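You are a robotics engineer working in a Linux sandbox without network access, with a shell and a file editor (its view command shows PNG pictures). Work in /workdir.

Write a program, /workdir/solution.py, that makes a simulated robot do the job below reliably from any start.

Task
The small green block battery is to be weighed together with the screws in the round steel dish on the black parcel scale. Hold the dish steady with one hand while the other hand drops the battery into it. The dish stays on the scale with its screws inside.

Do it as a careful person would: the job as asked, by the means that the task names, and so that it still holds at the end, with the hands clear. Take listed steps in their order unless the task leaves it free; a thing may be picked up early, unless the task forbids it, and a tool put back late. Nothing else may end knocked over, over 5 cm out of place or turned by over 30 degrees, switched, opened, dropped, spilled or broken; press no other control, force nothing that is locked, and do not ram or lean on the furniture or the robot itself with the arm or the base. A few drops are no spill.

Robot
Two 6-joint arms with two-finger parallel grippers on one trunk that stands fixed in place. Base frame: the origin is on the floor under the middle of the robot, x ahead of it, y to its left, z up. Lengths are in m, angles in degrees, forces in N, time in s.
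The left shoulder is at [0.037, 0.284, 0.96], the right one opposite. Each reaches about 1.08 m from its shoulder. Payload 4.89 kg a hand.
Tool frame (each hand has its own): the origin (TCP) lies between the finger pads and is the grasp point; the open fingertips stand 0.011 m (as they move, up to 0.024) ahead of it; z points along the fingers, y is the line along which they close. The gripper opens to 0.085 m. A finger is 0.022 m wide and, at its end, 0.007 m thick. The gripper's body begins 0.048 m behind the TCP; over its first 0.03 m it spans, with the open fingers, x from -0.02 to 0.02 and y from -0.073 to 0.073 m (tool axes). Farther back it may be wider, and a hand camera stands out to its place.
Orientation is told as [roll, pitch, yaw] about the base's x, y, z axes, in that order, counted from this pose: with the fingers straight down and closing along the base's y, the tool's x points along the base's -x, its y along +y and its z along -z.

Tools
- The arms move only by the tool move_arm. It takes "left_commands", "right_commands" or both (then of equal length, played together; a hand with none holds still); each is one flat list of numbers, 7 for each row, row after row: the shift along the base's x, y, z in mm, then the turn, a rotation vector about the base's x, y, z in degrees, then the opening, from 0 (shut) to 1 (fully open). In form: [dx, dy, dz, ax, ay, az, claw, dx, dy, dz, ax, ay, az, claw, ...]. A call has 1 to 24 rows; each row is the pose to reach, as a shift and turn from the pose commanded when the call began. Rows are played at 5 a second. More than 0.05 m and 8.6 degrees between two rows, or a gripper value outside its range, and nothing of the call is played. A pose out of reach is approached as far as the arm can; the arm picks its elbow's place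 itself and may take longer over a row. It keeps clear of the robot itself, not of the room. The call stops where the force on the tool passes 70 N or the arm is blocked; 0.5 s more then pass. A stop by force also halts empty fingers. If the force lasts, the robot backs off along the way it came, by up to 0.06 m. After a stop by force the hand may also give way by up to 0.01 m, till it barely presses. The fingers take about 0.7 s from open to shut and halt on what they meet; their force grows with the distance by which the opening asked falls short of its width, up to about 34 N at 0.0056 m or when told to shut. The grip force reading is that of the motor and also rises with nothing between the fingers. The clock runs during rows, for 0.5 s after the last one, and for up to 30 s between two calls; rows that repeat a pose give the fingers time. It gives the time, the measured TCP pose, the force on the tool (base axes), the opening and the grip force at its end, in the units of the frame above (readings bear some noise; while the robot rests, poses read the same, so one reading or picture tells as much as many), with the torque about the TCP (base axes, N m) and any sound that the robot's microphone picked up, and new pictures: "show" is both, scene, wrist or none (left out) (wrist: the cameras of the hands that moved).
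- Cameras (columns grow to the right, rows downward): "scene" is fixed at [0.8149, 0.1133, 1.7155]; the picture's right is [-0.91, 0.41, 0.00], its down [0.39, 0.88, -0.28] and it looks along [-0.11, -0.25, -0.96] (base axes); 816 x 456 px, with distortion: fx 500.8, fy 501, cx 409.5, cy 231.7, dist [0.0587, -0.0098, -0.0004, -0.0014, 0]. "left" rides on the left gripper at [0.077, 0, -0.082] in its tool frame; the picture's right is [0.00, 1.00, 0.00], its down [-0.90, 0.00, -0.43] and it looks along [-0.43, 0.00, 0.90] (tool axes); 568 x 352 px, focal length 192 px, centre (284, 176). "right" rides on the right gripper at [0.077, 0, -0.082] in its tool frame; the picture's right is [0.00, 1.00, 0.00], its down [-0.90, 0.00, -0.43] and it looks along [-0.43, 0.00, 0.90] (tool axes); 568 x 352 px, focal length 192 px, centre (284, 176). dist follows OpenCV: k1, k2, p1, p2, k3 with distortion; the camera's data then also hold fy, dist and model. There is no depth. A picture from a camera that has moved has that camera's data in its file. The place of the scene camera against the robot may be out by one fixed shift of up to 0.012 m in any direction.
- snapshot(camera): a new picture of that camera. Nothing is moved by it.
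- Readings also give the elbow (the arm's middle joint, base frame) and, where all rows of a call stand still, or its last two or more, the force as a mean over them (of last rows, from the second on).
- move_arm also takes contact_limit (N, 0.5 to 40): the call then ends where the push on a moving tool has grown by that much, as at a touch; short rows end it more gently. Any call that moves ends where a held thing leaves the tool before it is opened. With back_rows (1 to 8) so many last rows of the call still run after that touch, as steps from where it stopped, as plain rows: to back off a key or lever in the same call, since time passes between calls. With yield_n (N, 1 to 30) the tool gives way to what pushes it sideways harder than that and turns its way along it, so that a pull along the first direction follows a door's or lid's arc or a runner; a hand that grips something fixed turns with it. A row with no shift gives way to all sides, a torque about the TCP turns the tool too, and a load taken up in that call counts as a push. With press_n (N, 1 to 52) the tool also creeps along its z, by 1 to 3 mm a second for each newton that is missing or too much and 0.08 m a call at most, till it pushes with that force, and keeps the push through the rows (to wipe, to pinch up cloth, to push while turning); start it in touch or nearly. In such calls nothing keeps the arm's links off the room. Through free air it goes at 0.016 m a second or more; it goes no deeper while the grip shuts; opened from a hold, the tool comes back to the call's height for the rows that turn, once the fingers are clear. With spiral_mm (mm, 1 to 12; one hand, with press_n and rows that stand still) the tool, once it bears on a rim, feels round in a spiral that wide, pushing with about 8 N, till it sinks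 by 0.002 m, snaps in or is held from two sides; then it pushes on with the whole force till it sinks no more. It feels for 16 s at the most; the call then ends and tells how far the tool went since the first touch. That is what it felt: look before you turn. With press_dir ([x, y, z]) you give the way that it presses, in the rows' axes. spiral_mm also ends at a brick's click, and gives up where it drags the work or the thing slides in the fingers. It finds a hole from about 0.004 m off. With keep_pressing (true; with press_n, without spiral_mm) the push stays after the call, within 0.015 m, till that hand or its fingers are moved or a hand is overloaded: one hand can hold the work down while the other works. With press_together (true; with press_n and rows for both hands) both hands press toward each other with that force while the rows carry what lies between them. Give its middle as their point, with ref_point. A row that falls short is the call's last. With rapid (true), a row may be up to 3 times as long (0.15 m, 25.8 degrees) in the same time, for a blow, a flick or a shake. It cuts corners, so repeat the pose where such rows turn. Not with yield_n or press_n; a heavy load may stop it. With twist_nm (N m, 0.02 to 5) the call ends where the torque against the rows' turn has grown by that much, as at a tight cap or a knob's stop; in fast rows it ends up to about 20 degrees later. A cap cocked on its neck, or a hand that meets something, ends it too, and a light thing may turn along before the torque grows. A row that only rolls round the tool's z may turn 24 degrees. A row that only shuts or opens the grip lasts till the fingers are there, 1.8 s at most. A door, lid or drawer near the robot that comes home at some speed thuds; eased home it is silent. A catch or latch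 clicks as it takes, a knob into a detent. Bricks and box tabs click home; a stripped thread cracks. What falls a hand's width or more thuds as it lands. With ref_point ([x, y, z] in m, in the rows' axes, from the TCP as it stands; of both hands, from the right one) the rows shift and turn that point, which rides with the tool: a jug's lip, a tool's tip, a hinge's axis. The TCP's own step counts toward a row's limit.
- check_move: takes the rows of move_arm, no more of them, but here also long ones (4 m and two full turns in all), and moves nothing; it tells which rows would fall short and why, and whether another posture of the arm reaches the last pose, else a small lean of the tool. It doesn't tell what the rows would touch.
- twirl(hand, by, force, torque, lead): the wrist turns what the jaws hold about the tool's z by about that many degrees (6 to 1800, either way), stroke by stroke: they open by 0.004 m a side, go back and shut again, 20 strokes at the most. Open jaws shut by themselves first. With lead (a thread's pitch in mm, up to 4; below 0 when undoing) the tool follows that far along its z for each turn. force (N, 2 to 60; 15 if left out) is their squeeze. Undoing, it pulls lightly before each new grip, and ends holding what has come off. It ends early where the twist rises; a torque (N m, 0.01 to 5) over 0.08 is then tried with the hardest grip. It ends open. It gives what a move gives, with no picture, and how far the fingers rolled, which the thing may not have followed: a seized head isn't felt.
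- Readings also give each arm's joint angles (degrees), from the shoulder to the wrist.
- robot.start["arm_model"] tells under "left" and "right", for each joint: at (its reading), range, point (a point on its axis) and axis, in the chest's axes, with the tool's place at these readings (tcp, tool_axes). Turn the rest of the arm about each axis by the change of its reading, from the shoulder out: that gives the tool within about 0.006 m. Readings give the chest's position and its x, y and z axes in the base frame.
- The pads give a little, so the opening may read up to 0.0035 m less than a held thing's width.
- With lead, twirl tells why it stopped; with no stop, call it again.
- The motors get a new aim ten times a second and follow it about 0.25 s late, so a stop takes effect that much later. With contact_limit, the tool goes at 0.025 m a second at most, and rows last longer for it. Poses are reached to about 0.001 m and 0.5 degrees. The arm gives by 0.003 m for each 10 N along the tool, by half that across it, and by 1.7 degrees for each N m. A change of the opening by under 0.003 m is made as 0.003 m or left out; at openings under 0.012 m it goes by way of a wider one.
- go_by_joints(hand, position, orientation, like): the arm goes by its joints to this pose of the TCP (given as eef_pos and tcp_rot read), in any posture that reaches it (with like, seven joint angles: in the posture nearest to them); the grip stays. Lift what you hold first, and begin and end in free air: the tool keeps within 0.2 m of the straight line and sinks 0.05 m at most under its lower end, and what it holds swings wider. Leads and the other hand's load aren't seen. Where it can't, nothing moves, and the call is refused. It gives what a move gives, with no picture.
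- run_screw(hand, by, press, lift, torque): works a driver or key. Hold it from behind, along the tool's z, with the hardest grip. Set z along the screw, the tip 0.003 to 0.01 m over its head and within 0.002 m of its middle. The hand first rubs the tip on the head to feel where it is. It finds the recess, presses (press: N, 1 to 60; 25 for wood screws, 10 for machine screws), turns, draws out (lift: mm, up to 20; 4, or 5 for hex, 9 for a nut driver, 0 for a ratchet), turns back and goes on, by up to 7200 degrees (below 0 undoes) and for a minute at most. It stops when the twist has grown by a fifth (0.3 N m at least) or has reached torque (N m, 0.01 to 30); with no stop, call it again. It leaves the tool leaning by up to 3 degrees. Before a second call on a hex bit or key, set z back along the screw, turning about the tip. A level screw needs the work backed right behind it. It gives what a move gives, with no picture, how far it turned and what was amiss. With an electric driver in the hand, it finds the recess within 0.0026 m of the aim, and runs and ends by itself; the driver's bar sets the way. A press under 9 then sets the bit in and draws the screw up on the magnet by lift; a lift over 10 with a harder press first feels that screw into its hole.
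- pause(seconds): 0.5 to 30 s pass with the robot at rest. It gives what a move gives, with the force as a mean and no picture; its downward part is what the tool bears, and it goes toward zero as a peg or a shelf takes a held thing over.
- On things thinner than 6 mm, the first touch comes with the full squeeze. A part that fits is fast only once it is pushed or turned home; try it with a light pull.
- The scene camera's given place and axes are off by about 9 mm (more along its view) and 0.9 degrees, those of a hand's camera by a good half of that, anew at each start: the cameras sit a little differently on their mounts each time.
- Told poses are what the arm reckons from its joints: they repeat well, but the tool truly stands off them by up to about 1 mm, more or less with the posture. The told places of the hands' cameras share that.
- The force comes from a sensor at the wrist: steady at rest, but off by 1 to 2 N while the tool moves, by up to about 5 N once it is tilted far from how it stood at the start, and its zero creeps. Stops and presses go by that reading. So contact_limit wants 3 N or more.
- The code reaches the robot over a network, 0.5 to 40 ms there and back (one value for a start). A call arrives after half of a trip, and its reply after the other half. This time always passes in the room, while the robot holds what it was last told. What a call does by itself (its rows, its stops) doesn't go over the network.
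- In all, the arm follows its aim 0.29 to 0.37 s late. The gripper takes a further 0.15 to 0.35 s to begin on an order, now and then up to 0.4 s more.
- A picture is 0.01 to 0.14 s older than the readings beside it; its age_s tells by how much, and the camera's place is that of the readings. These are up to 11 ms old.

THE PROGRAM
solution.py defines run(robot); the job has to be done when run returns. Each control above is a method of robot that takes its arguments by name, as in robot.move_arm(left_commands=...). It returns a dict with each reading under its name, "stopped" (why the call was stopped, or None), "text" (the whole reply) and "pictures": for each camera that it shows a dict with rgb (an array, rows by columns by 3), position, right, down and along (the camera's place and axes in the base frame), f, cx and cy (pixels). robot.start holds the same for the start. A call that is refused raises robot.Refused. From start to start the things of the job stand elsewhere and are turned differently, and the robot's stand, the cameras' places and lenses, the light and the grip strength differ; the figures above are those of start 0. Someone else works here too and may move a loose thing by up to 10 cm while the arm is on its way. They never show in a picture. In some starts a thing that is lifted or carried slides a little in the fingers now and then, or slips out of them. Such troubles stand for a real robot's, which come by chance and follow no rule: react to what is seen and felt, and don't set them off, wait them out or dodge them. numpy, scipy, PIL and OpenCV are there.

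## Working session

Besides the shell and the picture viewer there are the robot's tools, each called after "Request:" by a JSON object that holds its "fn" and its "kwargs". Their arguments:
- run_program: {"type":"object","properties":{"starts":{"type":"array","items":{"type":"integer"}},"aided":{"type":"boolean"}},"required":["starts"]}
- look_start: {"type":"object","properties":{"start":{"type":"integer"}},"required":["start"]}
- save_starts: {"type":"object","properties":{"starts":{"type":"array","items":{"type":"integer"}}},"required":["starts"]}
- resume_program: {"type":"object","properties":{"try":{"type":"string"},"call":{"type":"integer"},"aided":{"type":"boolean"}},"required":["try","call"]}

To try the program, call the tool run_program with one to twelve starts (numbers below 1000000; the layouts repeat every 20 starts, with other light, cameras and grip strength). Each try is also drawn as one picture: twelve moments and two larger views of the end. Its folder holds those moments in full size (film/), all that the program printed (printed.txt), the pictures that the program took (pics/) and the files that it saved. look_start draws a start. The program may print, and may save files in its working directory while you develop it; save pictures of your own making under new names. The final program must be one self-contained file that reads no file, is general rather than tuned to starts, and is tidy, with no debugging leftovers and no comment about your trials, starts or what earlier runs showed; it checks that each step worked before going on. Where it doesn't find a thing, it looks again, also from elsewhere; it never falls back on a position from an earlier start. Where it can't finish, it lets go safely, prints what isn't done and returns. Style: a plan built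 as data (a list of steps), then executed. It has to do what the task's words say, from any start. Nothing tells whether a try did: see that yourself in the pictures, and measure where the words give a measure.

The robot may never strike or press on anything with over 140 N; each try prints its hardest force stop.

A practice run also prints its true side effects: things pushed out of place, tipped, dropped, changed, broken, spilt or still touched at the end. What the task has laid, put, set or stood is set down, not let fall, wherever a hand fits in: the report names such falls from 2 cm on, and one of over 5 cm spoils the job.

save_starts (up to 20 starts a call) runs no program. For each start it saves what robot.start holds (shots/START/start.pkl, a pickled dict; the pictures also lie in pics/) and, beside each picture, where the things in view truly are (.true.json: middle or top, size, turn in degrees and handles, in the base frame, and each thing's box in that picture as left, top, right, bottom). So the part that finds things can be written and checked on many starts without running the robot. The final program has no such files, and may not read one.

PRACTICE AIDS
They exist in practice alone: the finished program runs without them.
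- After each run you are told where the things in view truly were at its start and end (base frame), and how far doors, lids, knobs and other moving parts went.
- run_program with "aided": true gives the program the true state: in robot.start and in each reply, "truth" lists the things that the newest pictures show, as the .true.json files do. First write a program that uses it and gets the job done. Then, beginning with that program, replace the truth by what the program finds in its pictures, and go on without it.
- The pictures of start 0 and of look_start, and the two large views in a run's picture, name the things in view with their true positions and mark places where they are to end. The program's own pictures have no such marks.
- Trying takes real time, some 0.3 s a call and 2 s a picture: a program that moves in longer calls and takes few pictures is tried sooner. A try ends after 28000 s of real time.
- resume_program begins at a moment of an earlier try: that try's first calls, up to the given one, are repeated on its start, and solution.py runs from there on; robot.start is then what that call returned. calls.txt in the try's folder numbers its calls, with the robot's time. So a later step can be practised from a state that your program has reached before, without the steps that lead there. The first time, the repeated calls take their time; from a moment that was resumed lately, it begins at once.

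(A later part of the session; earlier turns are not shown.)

Request:
{"fn": "run_program", "kwargs": {"starts": [21,27,28,34,35,31,23], "aided": true}}

```text
start 21: the program ran to its end; ended at 84 s after 62 calls; force stops 0; side effects: none; picture: runs/012_start21/film.png
truly, at the start (base frame, m): steel parts dish middle [0.898, 0.1, 0.789], turned -90.0 degrees; block battery middle [0.801, -0.078, 0.774], turned 82.0 degrees; parcel scale tare button middle [0.794, 0.045, 0.769], slid to -0.0 (shut 0.0, open 0.002); parcel scale middle [0.88, 0.1, 0.759], turned -90.0 degrees
truly, at the end (base frame, m): steel parts dish middle [0.894, 0.101, 0.789], turned -93.0 degrees; block battery middle [0.886, 0.067, 0.806], turned 33.0 degrees; parcel scale tare button middle [0.794, 0.045, 0.769], slid to -0.0 (shut 0.0, open 0.002); case screw middle [0.875, 0.09, 0.786], turned 7.0 degrees; case screw middle [0.912, 0.082, 0.786], turned 120.0 degrees; case screw middle [0.905, 0.121, 0.786], turned -73.0 degrees; parcel scale middle [0.88, 0.1, 0.759], turned -90.0 degrees; hard drive middle [1.092, 0.165, 0.76], turned -89.0 degrees; hard drive middle [1.092, -0.095, 0.76], turned -89.0 degrees; hard drive middle [1.093, 0.034, 0.76], turned -91.0 degrees; cross screwdriver middle [1.035, -0.255, 0.765], turned -86.0 degrees; patch lead middle [1.103, 0.359, 0.753]; right patch plug middle [1.168, 0.26, 0.757], turned -90.0 degrees
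truly, parts that move: parcel scale tare button slides from 0 (shut) to 2 (open) mm: -0 at the start, -0 to -0 on the way, -0 at the end; label print button slides from 0 (shut) to 2 (open) mm: -0 at the start, -0 to -0 on the way, -0 at the end; cable test button slides from 0 (shut) to 2 (open) mm: -0 at the start, -0 to -0 on the way, -0 at the end; dock clone button slides from 0 (shut) to 2 (open) mm: -0 at the start, -0 to -0 on the way, -0 at the end; dock test button slides from 0 (shut) to 2 (open) mm: -0 at the start, -0 to -0 on the way, -0 at the end; cable tester power switch slides from 0 (shut) to 12 (open) mm: 0 at the start, 0 to 0 on the way, 0 at the end; dock erase button slides from 0 (shut) to 2 (open) mm: -0 at the start, -0 to -0 on the way, -0 at the end
Could not carry the battery over the dish: the battery slipped out of the fingers.
Could not aim at the battery: the battery is no longer where it was.
Done: the battery lies in the dish on the scale.

start 27: the program ran to its end; ended at 82 s after 56 calls; force stops 0; side effects: none; picture: runs/012_start27/film.png
truly, at the start (base frame, m): steel parts dish middle [0.998, 0.1, 0.789], turned -90.0 degrees; block battery middle [0.964, -0.16, 0.774], turned 62.0 degrees
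truly, at the end (base frame, m): steel parts dish middle [0.999, 0.1, 0.789], turned -89.0 degrees; block battery middle [0.964, 0.102, 0.795], turned 176.0 degrees; parcel scale tare button middle [0.894, 0.045, 0.769], slid to -0.0 (shut 0.0, open 0.002); case screw middle [1.009, 0.12, 0.786], turned -69.0 degrees; parcel scale middle [0.98, 0.1, 0.759], turned -90.0 degrees; case screw middle [1.019, 0.082, 0.786], turned 126.0 degrees; hard drive middle [1.192, 0.165, 0.76], turned -89.0 degrees; patch lead middle [1.203, 0.359, 0.753]; hard drive middle [1.193, 0.034, 0.76], turned -91.0 degrees; hard drive middle [1.192, -0.095, 0.76], turned -89.0 degrees; cross screwdriver middle [1.135, -0.255, 0.765], turned -86.0 degrees
truly, parts that move: parcel scale tare button slides from 0 (shut) to 2 (open) mm: -0 at the start, -0 to -0 on the way, -0 at the end; cable test button slides from 0 (shut) to 2 (open) mm: -0 at the start, -0 to -0 on the way, -0 at the end; label print button slides from 0 (shut) to 2 (open) mm: -0 at the start, -0 to -0 on the way, -0 at the end; cable tester power switch slides from 0 (shut) to 12 (open) mm: 0 at the start, 0 to 0 on the way, 0 at the end; dock clone button slides from 0 (shut) to 2 (open) mm: -0 at the start, -0 to -0 on the way, -0 at the end; dock test button slides from 0 (shut) to 2 (open) mm: -0 at the start, -0 to -0 on the way, -0 at the end
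Could not carry the battery over the dish: test drop at r=0.112.
Done: the battery lies in the dish on the scale.

start 28: the program ran to its end; ended at 81 s after 95 calls; force stops 0; side effects: none; picture: runs/012_start28/film.png
truly, at the start (base frame, m): steel parts dish middle [0.998, 0.1, 0.789], turned -90.0 degrees; block battery middle [0.896, -0.193, 0.774], turned -75.0 degrees
truly, at the end (base frame, m): steel parts dish middle [1.001, 0.099, 0.789], turned -88.0 degrees; block battery middle [1.041, -0.012, 0.759], turned 4.0 degrees; parcel scale tare button middle [0.894, 0.045, 0.769], slid to -0.0 (shut 0.0, open 0.002); case screw middle [1.01, 0.12, 0.786], turned -68.0 degrees; case screw middle [0.983, 0.087, 0.786], turned 12.0 degrees; parcel scale middle [0.98, 0.1, 0.759], turned -90.0 degrees; case screw middle [1.022, 0.082, 0.786], turned 127.0 degrees; cross screwdriver middle [1.135, -0.255, 0.765], turned -86.0 degrees; hard drive middle [1.192, -0.095, 0.76], turned -89.0 degrees; hard drive middle [1.192, 0.165, 0.76], turned -89.0 degrees; hard drive middle [1.193, 0.034, 0.76], turned -91.0 degrees; patch lead middle [1.203, 0.359, 0.753]; usb stick middle [1.2, -0.27, 0.754], turned -80.0 degrees; dock clone button middle [1.259, -0.185, 0.777], slid to -0.0 (shut 0.0, open 0.002); dock test button middle [1.259, -0.23, 0.777], slid to -0.0 (shut 0.0, open 0.002)
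truly, parts that move: parcel scale tare button slides from 0 (shut) to 2 (open) mm: -0 at the start, -0 to -0 on the way, -0 at the end; label print button slides from 0 (shut) to 2 (open) mm: -0 at the start, -0 to -0 on the way, -0 at the end; dock clone button slides from 0 (shut) to 2 (open) mm: -0 at the start, -0 to -0 on the way, -0 at the end; cable test button slides from 0 (shut) to 2 (open) mm: -0 at the start, -0 to -0 on the way, -0 at the end; cable tester power switch slides from 0 (shut) to 12 (open) mm: 0 at the start, 0 to 0 on the way, 0 at the end; dock test button slides from 0 (shut) to 2 (open) mm: -0 at the start, -0 to -0 on the way, -0 at the end; dock erase button slides from 0 (shut) to 2 (open) mm: -0 at the start, -0 to -0 on the way, -0 at the end
Could not carry the battery over the dish: test drop at r=0.091.
Could not aim at the battery: no grasp of the battery is in reach.
Could not aim at the battery: no grasp of the battery is in reach.
Could not aim at the battery: no grasp of the battery is in reach.
Could not aim at the battery: no grasp of the battery is in reach.
Could not aim at the battery: no grasp of the battery is in reach.
Could not aim at the battery: no grasp of the battery is in reach.
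Could not aim at the battery: no grasp of the battery is in reach.
Could not aim at the battery: no grasp of the battery is in reach.
Could not aim at the battery: no grasp of the battery is in reach.
Could not aim at the battery: no grasp of the battery is in reach.
Could not aim at the battery: no grasp of the battery is in reach.
Could not aim at the battery: no grasp of the battery is in reach.
Not done: aim at the battery; grasp the battery; carry the battery over the dish; make sure that the dish is held; drop the battery into the dish; see the battery lie in the dish; let go of the dish; check the result.

start 34: the program ran to its end; ended at 91 s after 69 calls; force stops 0; side effects: none; picture: runs/012_start34/film.png
truly, at the start (base frame, m): steel parts dish middle [0.998, 0.05, 0.789], turned -90.0 degrees; block battery middle [0.951, -0.132, 0.774], turned -44.0 degrees
truly, at the end (base frame, m): steel parts dish middle [1.0, 0.051, 0.789], turned -88.0 degrees; block battery middle [0.997, 0.019, 0.792], turned 132.0 degrees; parcel scale tare button middle [0.894, -0.005, 0.769], slid to -0.0 (shut 0.0, open 0.002); case screw middle [0.983, 0.038, 0.786], turned 12.0 degrees; case screw middle [1.01, 0.071, 0.786], turned -68.0 degrees; case screw middle [1.022, 0.034, 0.786], turned 127.0 degrees; parcel scale middle [0.98, 0.05, 0.759], turned -90.0 degrees; hard drive middle [1.192, 0.115, 0.76], turned -88.0 degrees; hard drive middle [1.192, -0.145, 0.76], turned -89.0 degrees; cross screwdriver middle [1.135, -0.305, 0.765], turned -86.0 degrees; hard drive middle [1.193, -0.016, 0.76], turned -91.0 degrees; patch lead middle [1.202, 0.309, 0.753]
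truly, parts that move: parcel scale tare button slides from 0 (shut) to 2 (open) mm: -0 at the start, -0 to -0 on the way, -0 at the end; label print button slides from 0 (shut) to 2 (open) mm: -0 at the start, -0 to -0 on the way, -0 at the end; cable test button slides from 0 (shut) to 2 (open) mm: -0 at the start, -0 to -0 on the way, -0 at the end; cable tester power switch slides from 0 (shut) to 12 (open) mm: 0 at the start, 0 to 0 on the way, 0 at the end; dock clone button slides from 0 (shut) to 2 (open) mm: -0 at the start, -0 to -0 on the way, -0 at the end
Could not carry the battery over the dish: the battery slipped out of the fingers.
Could not carry the battery over the dish: the battery slipped out of the fingers.
Done: the battery lies in the dish on the scale.

start 35: the program ran to its end; ended at 76 s after 56 calls; force stops 0; side effects: none; picture: runs/012_start35/film.png
truly, at the start (base frame, m): steel parts dish middle [0.898, 0.1, 0.789], turned -90.0 degrees; block battery middle [0.87, -0.042, 0.774], turned 66.0 degrees
truly, at the end (base frame, m): steel parts dish middle [0.896, 0.1, 0.789], turned -92.0 degrees; block battery middle [0.887, 0.104, 0.795], turned 152.0 degrees; parcel scale tare button middle [0.794, 0.045, 0.769], slid to -0.0 (shut 0.0, open 0.002); case screw middle [0.878, 0.088, 0.786], turned 8.0 degrees; case screw middle [0.907, 0.12, 0.786], turned -72.0 degrees; parcel scale middle [0.88, 0.1, 0.759], turned -90.0 degrees; hard drive middle [1.092, 0.165, 0.76], turned -89.0 degrees; hard drive middle [1.093, 0.034, 0.76], turned -91.0 degrees; patch lead middle [1.103, 0.359, 0.753]; hard drive middle [1.092, -0.095, 0.76], turned -89.0 degrees; cross screwdriver middle [1.035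, -0.255, 0.765], turned -86.0 degrees; right patch plug middle [1.168, 0.26, 0.757], turned -90.0 degrees
truly, parts that move: parcel scale tare button slides from 0 (shut) to 2 (open) mm: -0 at the start, -0 to -0 on the way, -0 at the end; cable test button slides from 0 (shut) to 2 (open) mm: -0 at the start, -0 to -0 on the way, -0 at the end; label print button slides from 0 (shut) to 2 (open) mm: -0 at the start, -0 to -0 on the way, -0 at the end; dock clone button slides from 0 (shut) to 2 (open) mm: -0 at the start, -0 to -0 on the way, -0 at the end; dock test button slides from 0 (shut) to 2 (open) mm: -0 at the start, -0 to -0 on the way, -0 at the end
Could not carry the battery over the dish: test drop at r=0.105.
Done: the battery lies in the dish on the scale.

start 31: the program ran to its end; ended at 78 s after 56 calls; force stops 0; side effects: none; picture: runs/012_start31/film.png
truly, at the start (base frame, m): steel parts dish middle [0.948, 0.15, 0.789], turned -90.0 degrees; block battery middle [0.982, -0.081, 0.774], turned 64.0 degrees; parcel scale tare button middle [0.844, 0.095, 0.769], slid to -0.0 (shut 0.0, open 0.002)
truly, at the end (base frame, m): steel parts dish middle [0.947, 0.151, 0.789], turned -91.0 degrees; block battery middle [0.914, 0.16, 0.791], turned 122.0 degrees; parcel scale tare button middle [0.844, 0.095, 0.769], slid to -0.0 (shut 0.0, open 0.002); case screw middle [0.957, 0.171, 0.786], turned -71.0 degrees; parcel scale middle [0.93, 0.15, 0.759], turned -90.0 degrees; case screw middle [0.967, 0.133, 0.786], turned 124.0 degrees; hard drive middle [1.142, 0.215, 0.76], turned -89.0 degrees; patch lead middle [1.153, 0.409, 0.753]; hard drive middle [1.143, 0.084, 0.76], turned -91.0 degrees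; hard drive middle [1.142, -0.045, 0.76], turned -89.0 degrees; cross screwdriver middle [1.085, -0.205, 0.765], turned -86.0 degrees; right patch plug middle [1.218, 0.31, 0.757], turned -90.0 degrees
truly, parts that move: parcel scale tare button slides from 0 (shut) to 2 (open) mm: -0 at the start, -0 to -0 on the way, -0 at the end; label print button slides from 0 (shut) to 2 (open) mm: -0 at the start, -0 to -0 on the way, -0 at the end; cable test button slides from 0 (shut) to 2 (open) mm: -0 at the start, -0 to -0 on the way, -0 at the end; dock clone button slides from 0 (shut) to 2 (open) mm: -0 at the start, -0 to -0 on the way, -0 at the end; dock test button slides from 0 (shut) to 2 (open) mm: -0 at the start, -0 to -0 on the way, -0 at the end; dock erase button slides from 0 (shut) to 2 (open) mm: -0 at the start, -0 to -0 on the way, -0 at the end
Could not carry the battery over the dish: test drop at r=0.115.
Done: the battery lies in the dish on the scale.

start 23: the program ran to its end; ended at 80 s after 56 calls; force stops 0; side effects: none; picture: runs/012_start23/film.png
truly, at the start (base frame, m): steel parts dish middle [0.948, 0.05, 0.789], turned -90.0 degrees; block battery middle [0.882, -0.293, 0.774], turned -90.0 degrees
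truly, at the end (base frame, m): steel parts dish middle [0.948, 0.049, 0.789], turned -90.0 degrees; block battery middle [0.937, 0.053, 0.795], turned -18.0 degrees; parcel scale tare button middle [0.844, -0.005, 0.769], slid to -0.0 (shut 0.0, open 0.002); case screw middle [0.93, 0.037, 0.786], turned 10.0 degrees; case screw middle [0.968, 0.032, 0.786], turned 125.0 degrees; case screw middle [0.958, 0.069, 0.786], turned -70.0 degrees; parcel scale middle [0.93, 0.05, 0.759], turned -90.0 degrees; hard drive middle [1.142, 0.115, 0.76], turned -89.0 degrees; hard drive middle [1.143, -0.016, 0.76], turned -91.0 degrees; hard drive middle [1.142, -0.145, 0.76], turned -89.0 degrees; patch lead middle [1.153, 0.309, 0.753]; cross screwdriver middle [1.085, -0.305, 0.765], turned -86.0 degrees; right patch plug middle [1.218, 0.21, 0.757], turned -90.0 degrees
truly, parts that move: parcel scale tare button slides from 0 (shut) to 2 (open) mm: -0 at the start, -0 to -0 on the way, -0 at the end; label print button slides from 0 (shut) to 2 (open) mm: -0 at the start, -0 to -0 on the way, -0 at the end; cable test button slides from 0 (shut) to 2 (open) mm: -0 at the start, -0 to -0 on the way, -0 at the end; dock clone button slides from 0 (shut) to 2 (open) mm: -0 at the start, -0 to -0 on the way, -0 at the end; dock test button slides from 0 (shut) to 2 (open) mm: -0 at the start, -0 to -0 on the way, -0 at the end; dock erase button slides from 0 (shut) to 2 (open) mm: -0 at the start, -0 to -0 on the way, -0 at the end
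Could not carry the battery over the dish: test drop at r=0.111.
Done: the battery lies in the dish on the scale.
```

```bash
cd /workdir; ls; ls runs | tail -30; wc -l dev/main.py; sed -n 1,330p dev/main.py
```

```text
dev
pics
runs
shots
solution.py
start0
view
007_start9
008_start10
008_start12
008_start2
008_start5
008_start8
008_start9
009_start13
009_start14
009_start15
009_start16
009_start17
009_start18
009_start19
010_start21
010_start23
010_start27
010_start28
010_start29
010_start31
010_start34
010_start35
011_start29
012_start21
012_start23
012_start27
012_start28
012_start31
012_start34
012_start35
988 dev/main.py
"""One hand steadies the steel dish on the scale while the other drops the block battery into it.

Lengths are in metres and angles in degrees, in the robot's base frame unless a name says otherwise.
"""
from functools import cached_property, lru_cache
from itertools import combinations, cycle, product
from typing import Callable, NamedTuple

import cv2
import numpy as np
from scipy.ndimage import map_coordinates, maximum_filter, median_filter
from scipy.optimize import least_squares
from scipy.spatial import cKDTree
from scipy.spatial.transform import Rotation

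UP = np.array([0.0, 0.0, 1.0])
FINGERS_DOWN = np.diag([-1.0, 1.0, -1.0])
FULL_OPENING = 0.085

# The things. The desk's height only seeds the search; the dish's rim then gives the real one.
USUAL_DESK_HEIGHT = 0.75
RIM_RADIUS = 0.075
FLOOR_RADIUS = 0.0625
RIM_OVER_FLOOR = 0.028
RIM_OVER_DESK = 0.060
WALL_FLARE = 20
SCREW_RADIUS = 0.004
CLUTTER_HEIGHT = 0.03
BATTERY_UPRIGHT = (0.0255, 0.017, 0.0445)
BATTERY_POSTURES = (BATTERY_UPRIGHT, (0.0445, 0.0255, 0.017), (0.0445, 0.017, 0.0255))

# The handling.
PINCH_OPENING = 0.036
GRASP_SKEWS = (0, -9, 9, -18, 18, -30, 30, 45)
TIP_DEPTHS = (0.027, 0.02, 0.013)           # fingertips under the battery's top
TIP_ADVANCES = (0.012, 0.004, -0.008)       # fingertips beyond the battery's middle
LEAST_PAD_OVERLAP = 6e-5
LEAST_SPARE_REACH = 0.005
RELEASE_ROOM = 0.007
HOVER = 0.06
CARRY_OVER_DESK = 0.012
CARRY_OVER_RIM = 0.02
DROP_HEIGHT = 0.003


class Setback(Exception):
    """A step did not work."""


# ---------------------------------------------------------------- geometry

def turn(axis, degrees):
    return Rotation.from_rotvec(np.radians(degrees) * np.asarray(axis, float)).as_matrix()


def heading(degrees):
    angle = np.radians(degrees)
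    return np.stack([np.cos(angle), np.sin(angle), 0 * angle], -1)


def leaning(azimuth, tilt):
    """Tool axes with the fingers tilted forward along an azimuth and closing level across it."""
    return turn(UP, azimuth) @ turn([0, 1, 0], -tilt) @ FINGERS_DOWN


def flat_distance(a, b):
    return np.linalg.norm((np.asarray(a) - b)[..., :2], axis=-1)


def lattice(*axes):
    return np.stack(np.meshgrid(*axes, indexing="ij"), -1).reshape(-1, len(axes))


def ramp(value, low, high):
    return np.clip((value - low) / (high - low), 0, 1)


class Pose(NamedTuple):
    point: np.ndarray
    axes: np.ndarray

    def shifted(self, shift):
        return Pose(self.point + shift, self.axes)

    def backed(self, distance):
        return self.shifted(-distance * self.axes[:, 2])

    def at_height(self, z):
        return self.shifted((z - self.point[2]) * UP)

    def to_base(self, points):
        return self.point + np.asarray(points) @ self.axes.T

    def to_tool(self, points):
        return (points - self.point) @ self.axes

    def turn_to(self, other):
        return Rotation.from_matrix(other.axes @ self.axes.T).as_rotvec(degrees=True)

    def steps_to(self, other, step, step_turn=7.0):
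        shift, spin = other.point - self.point, self.turn_to(other)
        count = max(1, int(np.ceil(max(np.linalg.norm(shift) / step, np.linalg.norm(spin) / step_turn))))
        return [Pose(self.point + shift * k / count, turn(spin, k / count) @ self.axes)
                for k in range(1, count + 1)]


class Block(NamedTuple):
    """The battery as a level box: its size is along its yaw, across it, and upward."""
    centre: np.ndarray
    yaw: float
    size: tuple

    @property
    def foot(self):
        return self.centre[2] - self.size[2] / 2

    def points(self, shares):
        along, across = heading(self.yaw), heading(self.yaw + 90)
        return self.centre + (lattice(shares, shares, shares) * self.size) @ np.array([along, across, UP])

    def corners(self):
        return self.points((-0.5, 0.5))

    def span(self, direction):
        """Its extent along a level direction, allowing for terminals at either end."""
        size = np.array(self.size[:2])
        return abs(heading(np.array([self.yaw, self.yaw + 90])) @ direction) @ (size + 0.007 * (size > 0.04))


def fingertip_reach(opening):
    """How far the fingertips stand ahead of the TCP; they swing forward as they shut."""
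    return np.sqrt(0.0575 ** 2 - (opening / 2 - 0.0055) ** 2) - 0.033


def finger_parts(opening):
    """The corners of the pads, finger backs, outer links and inner links, in the tool frame."""
    tip, gap = 1000 * fingertip_reach(opening), 500 * opening
    profiles_mm = [(11, [(gap, tip), (gap + 7.5, tip), (gap + 7.5, tip - 38), (gap, tip - 38)]),
                   (8, [(gap + 7.5, tip - 8), (gap + 13, tip - 18), (gap + 13, tip - 38), (gap + 7.5, tip - 38)]),
                   (13.5, [(gap + 13, tip - 38), (gap + 31, tip - 47), (68, -78), (66, -92), (30, -92)]),
                   (19.5, [(gap + 2, tip - 43), (gap + 13, tip - 40), (gap + 15, tip - 47), (20, -82), (6, -78)])]
    return [np.array([(x, side * y, z) for x in (-half, half) for y, z in profile]) / 1000
            for half, profile in profiles_mm for side in (-1, 1)]


def spread(corners, step):
    """Points no more than a step apart on all lines between a convex part's corners."""
    points = np.vstack([np.linspace(a, b, 2 + int(2 * np.linalg.norm(b - a) / step))
                        for a, b in combinations(corners, 2)])
    return np.vstack([corners, points[np.unique(np.round(points / step), axis=0, return_index=True)[1]]])


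@lru_cache(maxsize=None)
def hand_points(opening):
    """Points all over the hand, with its body, cable box and camera, in the tool frame."""
    body = [((-0.04, 0.04), (-0.04, 0.04), (-0.29, -0.078)),
            ((-0.07, -0.04), (-0.02, 0.02), (-0.135, -0.09)),
            ((0.066, 0.1), (-0.014, 0.014), (-0.112, -0.076))]
    boxes = [lattice(*[np.linspace(a, b, 2 + int((b - a) / 0.017)) for a, b in box]) for box in body]
    return np.vstack([spread(part, 0.008) for part in finger_parts(opening)] + boxes)


def pad_overlap(pose, block):
    """The area of the block's outline that lies between the pads, were they shut on it."""
    span = block.span(pose.axes[:, 1])
    x, _, z = pose.to_tool(block.points(np.linspace(-0.45, 0.45, 10))).T
    return np.mean((abs(x) < 0.011) & (z < fingertip_reach(span))) * np.prod(block.size) / span


def distance_to_dish(points, rim):
    """Distance of points from the dish's wall; rim is the middle of its top."""
    spot = np.stack([flat_distance(points, rim), points[:, 2] - rim[2]], -1)
    top = np.array([RIM_RADIUS - 0.002, 0.0])
    wall = np.array([FLOOR_RADIUS, -RIM_OVER_FLOOR]) - top
    nearest = top + np.clip((spot - top) @ wall / (wall @ wall), 0, 1.5)[:, None] * wall
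    return np.linalg.norm(spot - nearest, axis=1).min() - 0.003


class Reach:
    """How much an arm has to spare, before its elbow is straight, at a pose of the tool."""

    def __init__(self, start, hand):
        model = start["arm_model"][hand]
        chest = np.array(start["chest axes"])
        point = np.array(model["point"]) @ chest + start["chest position"]
        tcp = np.array(model["tcp"]) @ chest + start["chest position"]
        sideways, outward, upward = (np.array(model["axis"]) @ chest)[[1, 5, 6]]
        links = np.diff(point[[1, 3, 4]], axis=0)
        self.base = point[0]
        self.length = np.linalg.norm(np.cross(links, sideways), axis=1).sum()
        self.offset = (point[5] - point[0]) @ sideways
        self.wrist = abs((point[6] - point[5]) @ outward)
        self.hand = abs((tcp - point[5]) @ upward)

    def azimuth(self, point):
        return np.degrees(np.arctan2(*(point - self.base)[1::-1]))

    def spare(self, pose):
        wrist = pose.point - self.hand * pose.axes[:, 2] - self.base
        swing = np.arctan2(wrist[..., 1], wrist[..., 0]) - np.arcsin(self.offset / flat_distance(wrist, 0))
        sideways = heading(np.degrees(swing) + 90)
        outward = np.cross(pose.axes[:, 2], sideways)
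        outward /= np.linalg.norm(outward, axis=-1, keepdims=True)
        return self.length - np.linalg.norm(wrist - self.wrist * outward - self.offset * sideways, axis=-1)


def reach_cost(spare):
    return np.where(spare < LEAST_SPARE_REACH, np.inf, 6 * ramp(spare, 0.03, 0.0) ** 2)


# ---------------------------------------------------------------- seeing

def sample(image, pixels):
    return map_coordinates(image, [pixels[..., 1], pixels[..., 0]], order=1, mode="nearest")


def disc(radius):
    return cv2.getStructuringElement(cv2.MORPH_ELLIPSE, (2 * radius + 1, 2 * radius + 1))


class View:
    """A picture with its camera; that of a hand also knows the hand's pose and opening."""

    def __init__(self, picture, tool=None, opening=None):
        self.rgb, self.tool, self.opening = picture["rgb"], tool, opening
        self.axes = np.array([picture["right"], picture["down"], picture["along"]])
        self.told_position = np.array(picture["position"])
        self.position = self.told_position
        self.focal = np.array([picture["f"], picture.get("fy", picture["f"])])
        self.middle = np.array([picture["cx"], picture["cy"]]) - 0.5
        self.radial = picture.get("dist", (0.0, 0.0))[:2]

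    def remount(self, shift):
        self.position = self.told_position + shift @ self.axes

    def stretch(self, rays):
        squared = np.minimum((rays ** 2).sum(-1, keepdims=True), 2.0)
        return 1 + self.radial[0] * squared + self.radial[1] * squared ** 2

    def project(self, points):
        local = (points - self.position) @ self.axes.T
        rays = local[..., :2] / np.maximum(local[..., 2:], 0.004)
        return rays * self.stretch(rays) * self.focal + self.middle

    def on_plane(self, pixel, z):
        """The point at height z that a pixel shows, or None if it looks too flat for that."""
        ray = (pixel - self.middle) / self.focal
        way = np.append(ray / self.stretch(ray), 1.0) @ self.axes
        return self.position + way * (z - self.position[2]) / way[2] if way[2] < -0.15 else None

    def outline(self, corners):
        return cv2.convexHull(self.project(corners).round().astype(np.int32))

    def pixel_size(self, point):
        return (point - self.position) @ self.axes[2] / self.focal[0]

    @cached_property
    def light(self):
        return np.log(self.rgb.mean(2, dtype=np.float32) + 15)

    @cached_property
    def tint(self):
        """Green over red and green over blue, counted from the desk's wood to undo a colour cast."""
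        red, green, blue = cv2.split(np.log(cv2.GaussianBlur(self.rgb.astype(np.float32), (0, 0), 0.6) + 8))
        over_red, over_blue = green - red, green - blue
        wood = (over_red < 0.02) & (over_blue > 0.15) & (green > 4.3)
        if wood.mean() < 0.02:
            return over_red + 0.19, over_blue - 0.3
        return over_red - np.median(over_red[wood]), over_blue - np.median(over_blue[wood])

    @cached_property
    def green(self):
        return ramp(self.tint[0], 0.16, 0.32) * ramp(self.tint[1], -0.22, -0.1) * self.unhidden

    @cached_property
    def wood(self):
        return ((abs(self.tint[0]) < 0.13) & (abs(self.tint[1]) < 0.17) & (self.light > 4.2)).astype(np.float32)

    @cached_property
    def unhidden(self):
        """1 where the picture shows the room, 0 on its border and on the camera's own fingers."""
        mask = np.pad(np.ones(np.subtract(self.light.shape, 2), np.uint8), 1)
        for part in finger_parts(self.opening) if self.tool else ():
            cv2.fillConvexPoly(mask, self.outline(self.tool.to_base(part)), 0)
        return mask.astype(np.float32)


# Edges of a finger pad in mm from the middle of its gap: start, end, the brighter side, samples.
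PAD_EDGES = (((11, 1.8, 6), (11, 1.8, -24), (0, 1, 0), 10),
             ((11, 7.1, -12), (11, 7.1, -24), (0, -1, 0), 5),
             ((10, 1, 9), (10, 6, 9), (0, 0, 1), 4),
             ((11, 2.5, -26.4), (11, 6.5, -26.4), (0, 0, 1), 5),
             ((6, 0, 10.2), (-6, 0, 10.2), (0, 0, 1), 8),
             ((-10, 0, 5), (-10, 0, -23), (-1, 0, 0), 10))


def pad_contrast(view, shifts, blur):
    """How well the open pads' edges fit the picture for each shift of the camera on its mount."""
    points, normals = [], []
    for (first, last, brighter, count), side in product(PAD_EDGES, (-1, 1)):
        marks = np.array([first, last, np.add(first, brighter)]) / 1000 + [0, view.opening / 2, 0]
        marks = view.tool.to_base(marks * [1, side, 1])
        along, outward = view.project(marks[1:]) - view.project(marks[0])
        normal = outward - along * (outward @ along) / (along @ along)
        points += list(np.linspace(marks[0], marks[1], count))
        normals += [blur * normal / np.linalg.norm(normal)] * count
    pixels = view.project(np.array(points) - (shifts @ view.axes)[:, None])
    light = cv2.GaussianBlur(view.light, (0, 0), 0.7 * blur)
    return np.tanh((sample(light, pixels + normals) - sample(light, pixels - normals)) / 0.35).mean(1)


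def mount_shift(views):
    """Where a hand's camera really sits, in its own axes, from views of its wide-open fingers."""
    best = np.zeros(3)
    for step, count, blur in ((0.0012, 13, 1.5), (0.0003, 5, 1.0)):
        shifts = best + lattice(*[np.arange(-count, count + 1) * step] * 3) * [1, 1, 1.8]
        best = shifts[np.argmax(sum(pad_contrast(view, shifts, blur) for view in views))]
    return best


def rim_contrast(view, centres, blur, count=90):
    """Per centre, the share of a rim round it where steel gives way to something dark or wooden."""
    pixels = view.project(centres[:, None] + RIM_RADIUS * heading(np.arange(count) * 360 / count))
    outward = pixels - view.project(centres)[:, None]
    outward *= blur / (np.linalg.norm(outward, axis=-1, keepdims=True) + 1e-9)
    falls = []
    for image in (view.light, 0.8 * (view.tint[0] - view.tint[1])):
        image = cv2.GaussianBlur(image, (0, 0), 0.7 * blur)
        falls.append(sample(image, pixels - outward) - sample(image, pixels + outward))
    seen = sample(view.unhidden, pixels)
```

```bash
cd /workdir; sed -n 330,700p dev/main.py
```

```text
    seen = sample(view.unhidden, pixels)
    return (np.tanh(np.maximum(*falls) / 0.3) * seen).sum(1) / np.maximum(seen.sum(1), 0.7 * count)


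def spot_dish(view, height):
    """Places where a view shows something like the dish's rim, as (likeness, middle)."""
    xs, ys = np.arange(0.55, 1.25, 0.006), np.arange(-0.6, 0.6, 0.006)
    centres = lattice(xs, ys, [height])

    def share(image, radii):
        pixels = view.project(centres[:, None] + np.vstack([r * heading(np.arange(0, 360, 30)) for r in radii]))
        seen = sample(view.unhidden, pixels)
        return (sample(image, pixels) * seen).sum(1) / (seen.sum(1) + 1)

    steel = ramp(view.light, 4.2, 4.6) * ramp(view.tint[0], 0.45, 0.35) * (1 - view.wood)
    likeness = (rim_contrast(view, centres, 1.8, 36) * share(steel, (0.02, 0.045))
                * ramp(share(view.wood, (0.13, 0.17)), 0.05, 0.25))
    peaks = maximum_filter(likeness.reshape(len(xs), -1), 25).ravel() == likeness
    return [(likeness[i], centres[i]) for i in np.flatnonzero(peaks & (likeness > 0.25))]


def ranked(sightings):
    """The distinct places among (likeness, place) pairs; those that several views back come first."""
    def backing(sighting):
        return sighting[0] + sum(likeness ** 2 for likeness, place in sightings
                                 if flat_distance(place, sighting[1]) < 0.05)

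    places = []
    for _, place in sorted(sightings, key=backing, reverse=True):
        if all(flat_distance(place, other) > 0.05 for other in places):
            places.append(place)
    return places


def fit_rim(views, guess, sideways, upward):
    """The rim's middle within so far of a guess, and how well it fits the newest view."""
    best = guess
    for step, blur in ((0.003, 2.5), (0.001, 1.3), (0.0004, 1.0)):
        flat, high = (np.arange(-round(span / step), round(span / step) + 1) * step for span in (sideways, upward))
        centres = best + lattice(flat, flat, high)
        scores = np.array([rim_contrast(view, centres, blur) for view in views])
        index = scores.sum(0).argmax()
        best, sideways, upward = centres[index], 1.6 * step, min(upward, 2 * step)
    return best, rim_contrast(views[-1], best[None], 1.5)[0]


def find_screws(view, rim):
    """Places of the small things on the dish's smooth floor, from its middle."""
    ticks = np.arange(-60, 61) * 0.001
    offsets = lattice(ticks, ticks, [0.0])
    pixels = view.project(rim + offsets + (0.005 - RIM_OVER_FLOOR) * UP)
    floor = sample(cv2.GaussianBlur(view.light, (0, 0), 0.6), pixels).reshape(len(ticks), -1)
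    speckle = cv2.GaussianBlur(abs(floor - median_filter(floor, 13)), (0, 0), 2.0)
    inside = flat_distance(offsets, 0) < FLOOR_RADIUS - 0.014
    peaks = (maximum_filter(speckle, 11) == speckle).ravel() & inside
    speckle = speckle.ravel()
    return offsets[peaks & (speckle > max(3 * np.median(speckle[inside]), 0.3 * speckle[inside].max()))]


def spot_battery(view, height):
    """Green patches of about the battery's size, as (likeness, place at that height)."""
    green = view.green > 0.5
    count, labels = cv2.connectedComponents(cv2.dilate(green.astype(np.uint8), np.ones((5, 5), np.uint8)))
    found = []
    for label in range(1, count):
        pixels = np.argwhere((labels == label) & green)[:, ::-1]
        place = view.on_plane(pixels.mean(0), height)
        if place is None or len(pixels) < 12:
            continue
        scale = view.pixel_size(place)
        length = (max(cv2.minAreaRect(pixels.astype(np.float32))[1]) + 1) * scale
        area = len(pixels) * scale ** 2
        around = view.project(place + 0.04 * heading(np.arange(0, 360, 15)))
        likeness = (ramp(area, 1e-4, 3.5e-4) * ramp(area, 6e-3, 3e-3) * ramp(length, 0.12, 0.075)
                    * (0.5 + 0.5 * sample(view.wood, around).mean()))
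        if likeness > 0.1:
            found.append((likeness, place))
    return found


class Patch:
    """The battery's green in one view round a place, with the label and terminals filled in."""

    def __init__(self, view, place):
        self.view, self.unit = view, 0.001 / view.pixel_size(place)
        ticks = np.arange(-45, 46) * self.unit
        pixels = view.project(place) + lattice(ticks, ticks)
        over_red, over_blue = (sample(tint, pixels) for tint in view.tint)
        greenish = (ramp(over_red, 0.1, 0.22) * ramp(over_blue, -0.22, -0.1)
                    * ramp(0.85 * over_red + 0.53 * over_blue, 0.08, 0.2))
        seen = sample(view.unhidden, pixels) > 0.99
        plainly_green = cv2.morphologyEx(sample(view.green, pixels).reshape(len(ticks), -1), cv2.MORPH_OPEN, disc(1))
        green = (greenish * seen).reshape(len(ticks), -1) * cv2.dilate(plainly_green, disc(6))
        green = cv2.GaussianBlur(cv2.morphologyEx(green, cv2.MORPH_CLOSE, disc(10)), (0, 0), 0.6)
        self.pixels, self.green = pixels[seen], green.ravel()[seen]

    def cover(self, block):
        corners = self.view.project(block.corners())
        outline = corners[cv2.convexHull(corners.astype(np.float32), returnPoints=False).ravel()]
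        sides = np.roll(outline, -1, 0) - outline
        normals = sides[:, ::-1] * [1, -1] / (np.linalg.norm(sides, axis=1, keepdims=True) + 1e-9)
        outside = (normals @ self.pixels.T - (normals * outline).sum(1, keepdims=True)).max(0)
        return ramp(outside / self.unit, 1.2, -1.2)

    def overlap(self, block):
        cover = self.cover(block)
        return np.minimum(cover, self.green).sum() / (np.maximum(cover, self.green).sum() + 1)


def fit_battery(views, place, desk, starts=None):
    """The block whose outline best matches the views round a place, and how well in the newest."""
    patches = [Patch(view, place) for view in views]
    if starts is None:
        pixel = views[-1].project(place)
        starts = [Block(views[-1].on_plane(pixel, desk + size[2] / 2), yaw, size)
                  for size in BATTERY_POSTURES for yaw in range(0, 180, 45)]
    fits = []
    for start in starts:
        def block(change, start=start):
            return Block(start.centre + change[:3] / 1000, start.yaw + 3 * change[3], start.size)

        def misfit(change, block=block):
            trial = block(change)
            lift = trial.foot - desk
            prior = 5 * np.tanh(max(lift, 0) / 0.008) + min(lift, 0) / 0.001
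            return np.concatenate([patch.cover(trial) - patch.green for patch in patches] + [[prior]])

        result = least_squares(misfit, np.zeros(4), method="lm", ftol=1e-3, max_nfev=120)
        fits.append((result.cost, block(result.x)))
    best = min(fits, key=lambda fit: fit[0])[1]
    return best, patches[-1].overlap(best)


# ---------------------------------------------------------------- moving

class Hand:
    """One arm with its gripper and camera."""

    def __init__(self, robot, name):
        self.robot, self.name = robot, name
        self.side = 1 if name == "left" else -1
        self.reach = Reach(robot.start, name)
        self.reading, self.asked_opening = robot.start, FULL_OPENING
        self.mount, self.open_views = np.zeros(3), []
        self.first_view = self.view_of(robot.start)

    @property
    def pose(self):
        rotation = Rotation.from_euler("xyz", self.reading[f"{self.name}_tcp_rot"], degrees=True)
        return Pose(np.array(self.reading[f"{self.name}_eef_pos"]), rotation.as_matrix() @ FINGERS_DOWN)

    @property
    def opening(self):
        return self.reading[f"{self.name}_opening"]

    def view_of(self, reply):
        """The camera's view; the first two distinct ones with open fingers also tell where the camera sits."""
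        picture = reply["pictures"][self.name]
        view = View(picture, self.pose, self.opening)
        if (self.opening > FULL_OPENING - 0.001 and len(self.open_views) < 2
                and all(flat_distance(view.position, other.position) > 0.03 for other in self.open_views)):
            self.open_views.append(View(picture, self.pose, self.opening))
            self.mount = mount_shift(self.open_views)
        view.remount(self.mount)
        return view

    def look(self):
        return self.view_of(self.robot.snapshot(camera=self.name))

    def move(self, *path, opening=None, step=0.035, **limits):
        """Go through the poses in turn. Tells whether that ended without a stop."""
        if opening is not None:
            self.asked_opening = min(opening, FULL_OPENING)
        poses = [self.pose]
        for goal in path:
            poses += poses[-1].steps_to(goal, step)
        poses = poses[1:] + poses[-1:]
        for first in range(0, len(poses), 24):
            here = self.pose
            rows = [[*(pose.point - here.point) * 1000, *here.turn_to(pose), self.asked_opening / FULL_OPENING]
                    for pose in poses[first:first + 24]]
            commands = {f"{self.name}_commands": np.ravel(rows).round(3).tolist()}
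            self.reading = self.robot.move_arm(**commands, show="none", **limits)
            if self.reading["stopped"]:
                return False
        return True

    def go(self, *path, **options):
        """Like move, where nothing may be in the way."""
        if not self.move(*path, **options):
            raise Setback(f"the {self.name} hand was stopped: {self.reading['stopped']}")
        if np.linalg.norm(self.pose.point - path[-1].point) > 0.008:
            raise Setback(f"the {self.name} hand fell short of its goal")

    def grip(self, opening):
        self.move(opening=opening)

    def holds(self, thinnest, thickest):
        return self.asked_opening == 0 and thinnest < self.opening < thickest

    def points(self):
        return self.pose.to_base(hand_points(round(self.opening, 3)))


# ---------------------------------------------------------------- choosing poses

class Grasp(NamedTuple):
    pose: Pose
    azimuth: float
    width: float        # of the battery between the shut fingers
    opening: float      # on the way there
    battery: Block


class DeskMap:
    """Where the desk is bare, as the newest view that shows each place tells it."""
    CORNER, CELL, SHAPE = np.array([0.5, -0.7]), 0.002, (400, 700)

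    def __init__(self):
        self.taken = np.ones(self.SHAPE, np.float32)

    def add(self, view, desk, battery=None):
        cells = lattice(*[np.arange(count) for count in self.SHAPE]) * self.CELL + self.CORNER
        pixels = view.project(np.c_[cells, np.full(len(cells), desk)]).reshape(*self.SHAPE, 2)
        bare = view.wood.copy()
        if battery:
            cv2.fillConvexPoly(bare, view.outline(battery._replace(size=np.add(battery.size, 0.012)).corners()), 1)
        taken = sample(cv2.GaussianBlur(bare, (0, 0), 1.0), pixels) < 0.5
        self.taken = np.where(sample(cv2.erode(view.unhidden, disc(4)), pixels) > 0.99, taken, self.taken)

    def is_taken(self, points):
        return sample(self.taken, ((points[:, :2] - self.CORNER) / self.CELL)[:, ::-1])


class Planner:
    """Chooses where the picking hand takes the battery, which way it goes and where it lets go."""

    def __init__(self, picker, holder, rim, screws):
        self.reach, self.rim, self.screws = picker.reach, rim, screws
        self.desk, self.map = rim[2] - RIM_OVER_DESK, DeskMap()
        self.other_hand = cKDTree(holder.points())
        self.failed_poses = []

    def crowding_cost(self, poses, opening):
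        """Grows as the hand nears the dish, the other hand or the desk; infinite if it would touch."""
        points = np.vstack([pose.to_base(hand_points(round(opening, 3))) for pose in poses])
        to_dish = distance_to_dish(points, self.rim)
        if to_dish < 0.002 or points[:, 2].min() < self.desk + 0.002:
            return np.inf
        to_hand = self.other_hand.query(points[::3], distance_upper_bound=0.05)[0].min()
        return np.inf if to_hand < 0.012 else 5 * ramp(to_dish, 0.012, 0.0) ** 2 + 3 * ramp(to_hand, 0.04, 0.0) ** 2

    def clutter_cost(self, pose, opening):
        """Grows as the hand comes down low over anything but bare desk."""
        points = pose.to_base(hand_points(round(opening, 3)))
        depth = ramp(points[:, 2], self.desk + CLUTTER_HEIGHT, self.desk)
        return 4 * np.tanh((depth * self.map.is_taken(points)).sum() / 5)

    def hold_cost(self, pose, battery):
        """Grows with a stretched arm, with little of the battery between the pads, and with failures there."""
        overlap = pad_overlap(pose, battery)
        if overlap < 1.5 * LEAST_PAD_OVERLAP:
            return np.inf
        repeats = sum(flat_distance(pose.point, failed.point) < 0.03 and np.linalg.norm(pose.turn_to(failed)) < 20
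                      for failed in self.failed_poses)
        return float(reach_cost(self.reach.spare(pose))) + 7e-4 / overlap + 3 * repeats

    def grasps(self, battery):
        """Every way to take the battery by two of its sides, with what speaks against it."""
        outward = self.reach.azimuth(battery.centre)
        for quarter, skew, tilt in product(range(4), GRASP_SKEWS, range(0, 60, 5)):
            off = (battery.yaw + 90 * quarter + skew - outward + 180) % 360 - 180
            if abs(off) > 85:
                continue
            azimuth, width = outward + off, battery.size[1 - quarter % 2]
            centred = Pose(battery.centre, leaning(azimuth, tilt)).backed(fingertip_reach(width))
            least_rise = battery.foot + 0.004 - centred.to_base(hand_points(width))[:, 2].min()
            rises = {max(battery.size[2] / 2 - depth, least_rise) for depth in TIP_DEPTHS}
            span = battery.span(centred.axes[:, 1])
            for ahead, rise in product(TIP_ADVANCES, sorted(rises)):
                pose = centred.shifted(ahead * heading(azimuth) + rise * UP)
                cost = tilt / 25 + (off / 50) ** 2 + abs(skew) / 6 + 40 * width + self.hold_cost(pose, battery)
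                for room, tightness in ((0.013, 0.0), (0.006, 0.7)):
                    yield cost + tightness, Grasp(pose, azimuth, width, min(span + 2 * room, FULL_OPENING), battery)

    def choose_grasp(self, battery):
        best_cost, best = np.inf, None
        for cost, grasp in sorted(self.grasps(battery), key=lambda item: item[0]):
            if cost >= best_cost:
                break
            cost += self.clutter_cost(grasp.pose, grasp.opening)
            if cost < best_cost:
                cost += self.crowding_cost([grasp.pose.backed(back) for back in (0, 0.01, 0.02, 0.035, HOVER)],
                                           grasp.opening)
            if cost < best_cost:
                cost += self.choose_release(grasp, best_cost - cost)[0]
            if cost < best_cost:
                best_cost, best = cost, grasp
        if best is None:
            raise Setback("no grasp of the battery is in reach")
        return best

    def floor_room(self, spots, yaw, size):
        """The gap that the battery leaves to the screws and the wall at these spots from the middle."""
        axes, half = heading(np.array([yaw, yaw + 90])), np.array(size[:2]) / 2
        room = FLOOR_RADIUS - 0.002 - np.linalg.norm(abs(spots @ axes.T) + half, axis=1)
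        for screw in self.screws:
            beyond = np.maximum(abs((screw - spots) @ axes.T) - half, 0)
            room = np.minimum(room, np.linalg.norm(beyond, axis=1) - SCREW_RADIUS)
        return room

    def choose_release(self, grasp, most_cost=np.inf):
        """The cost and pose of letting go, with the battery as level as it stood, over a free spot."""
        battery, ticks = grasp.battery, np.arange(-0.048, 0.049, 0.002)
        spots = lattice(ticks, ticks, [0.0])
        spots = spots[flat_distance(spots, 0) < 0.049]
        middle = self.rim + (battery.size[2] / 2 - RIM_OVER_FLOOR + DROP_HEIGHT) * UP
        best_cost, best = most_cost, None
        for off in (0, -15, 15, -30, 30):
            swing = self.reach.azimuth(self.rim) + off - grasp.azimuth
            rotation = turn(UP, swing)
            poses = Pose(middle + spots + rotation @ (grasp.pose.point - battery.centre), rotation @ grasp.pose.axes)
            room = self.floor_room(spots, battery.yaw + swing, battery.size)
            costs = (reach_cost(self.reach.spare(poses)) + 4 * np.maximum(1 - room / 0.012, 0) ** 2
                     + 10 * flat_distance(spots, 0) + abs(off) / 60)
            for index, higher in product(np.argsort(costs)[[0, 5, 20]], (0.0, 0.008, 0.016, 0.03)):
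                cost = costs[index] + 200 * higher
                if cost < best_cost:
                    pose = Pose(poses.point[index] + higher * UP, poses.axes)
                    cost += self.crowding_cost([pose, pose.shifted(0.04 * UP)], grasp.width + 2 * RELEASE_ROOM)
                if cost < best_cost:
                    best_cost, best = cost, pose
        return (best_cost, best) if best else (np.inf, None)

    def carry_path(self, grasp, release):
        """Poses from a grasp to over the release: in from the desk's edge first, no higher than needed."""
        start, spin = grasp.pose, grasp.pose.turn_to(release)
        end = release.at_height(start.point[2]).point
        bend = np.array([end[0], start.point[1], end[2]])
        share = np.linspace(0, 1, 60)[:, None]
        track = bend + (1 - share) ** 3 * (start.point - bend) + share ** 3 * (end - bend)
        run = np.r_[0, np.cumsum(flat_distance(track[1:], track[:-1]))]
        marks = np.linspace(0, run[-1], 2 + int(max(run[-1] / 0.02, np.linalg.norm(spin) / 6)))
        poses = [Pose(np.array([np.interp(mark, run, column) for column in track.T]),
                      turn(spin, mark / (run[-1] + 1e-9)) @ start.axes) for mark in marks]
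        load = start.to_tool(spread(grasp.battery.corners(), 0.006))
        lifts = []
        for pose in poses:
            points = pose.to_base(np.vstack([load, hand_points(round(grasp.width, 3))]))
            under = np.where(flat_distance(points, self.rim) < RIM_RADIUS + 0.012, self.rim[2] + CARRY_OVER_RIM,
                             self.desk + CARRY_OVER_DESK + CLUTTER_HEIGHT * self.map.is_taken(points))
            lifts.append(max((under - points[:, 2]).max(), CARRY_OVER_DESK))
        ahead = np.maximum(marks[None] - marks[:, None] - 0.01, 0)
        lifts = (np.array(lifts) - 1.2 * ahead).max(1)
        return [pose.shifted(lift * UP) for pose, lift in zip(poses, lifts)]


# ---------------------------------------------------------------- the job

class Job:
    """What is known of the things, and the steps that work on them."""

    def __init__(self, robot):
        self.robot = robot
        self.hands = [Hand(robot, "left"), Hand(robot, "right")]
        self.holder, self.picker = self.hands
        self.desk = USUAL_DESK_HEIGHT
        self.rim = self.dish_view = self.screws = self.planner = None
        self.battery = self.battery_view = self.grasp = self.release = None
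        self.battery_in_dish = False
        self.look_swings = cycle((0, -25, 20))
```

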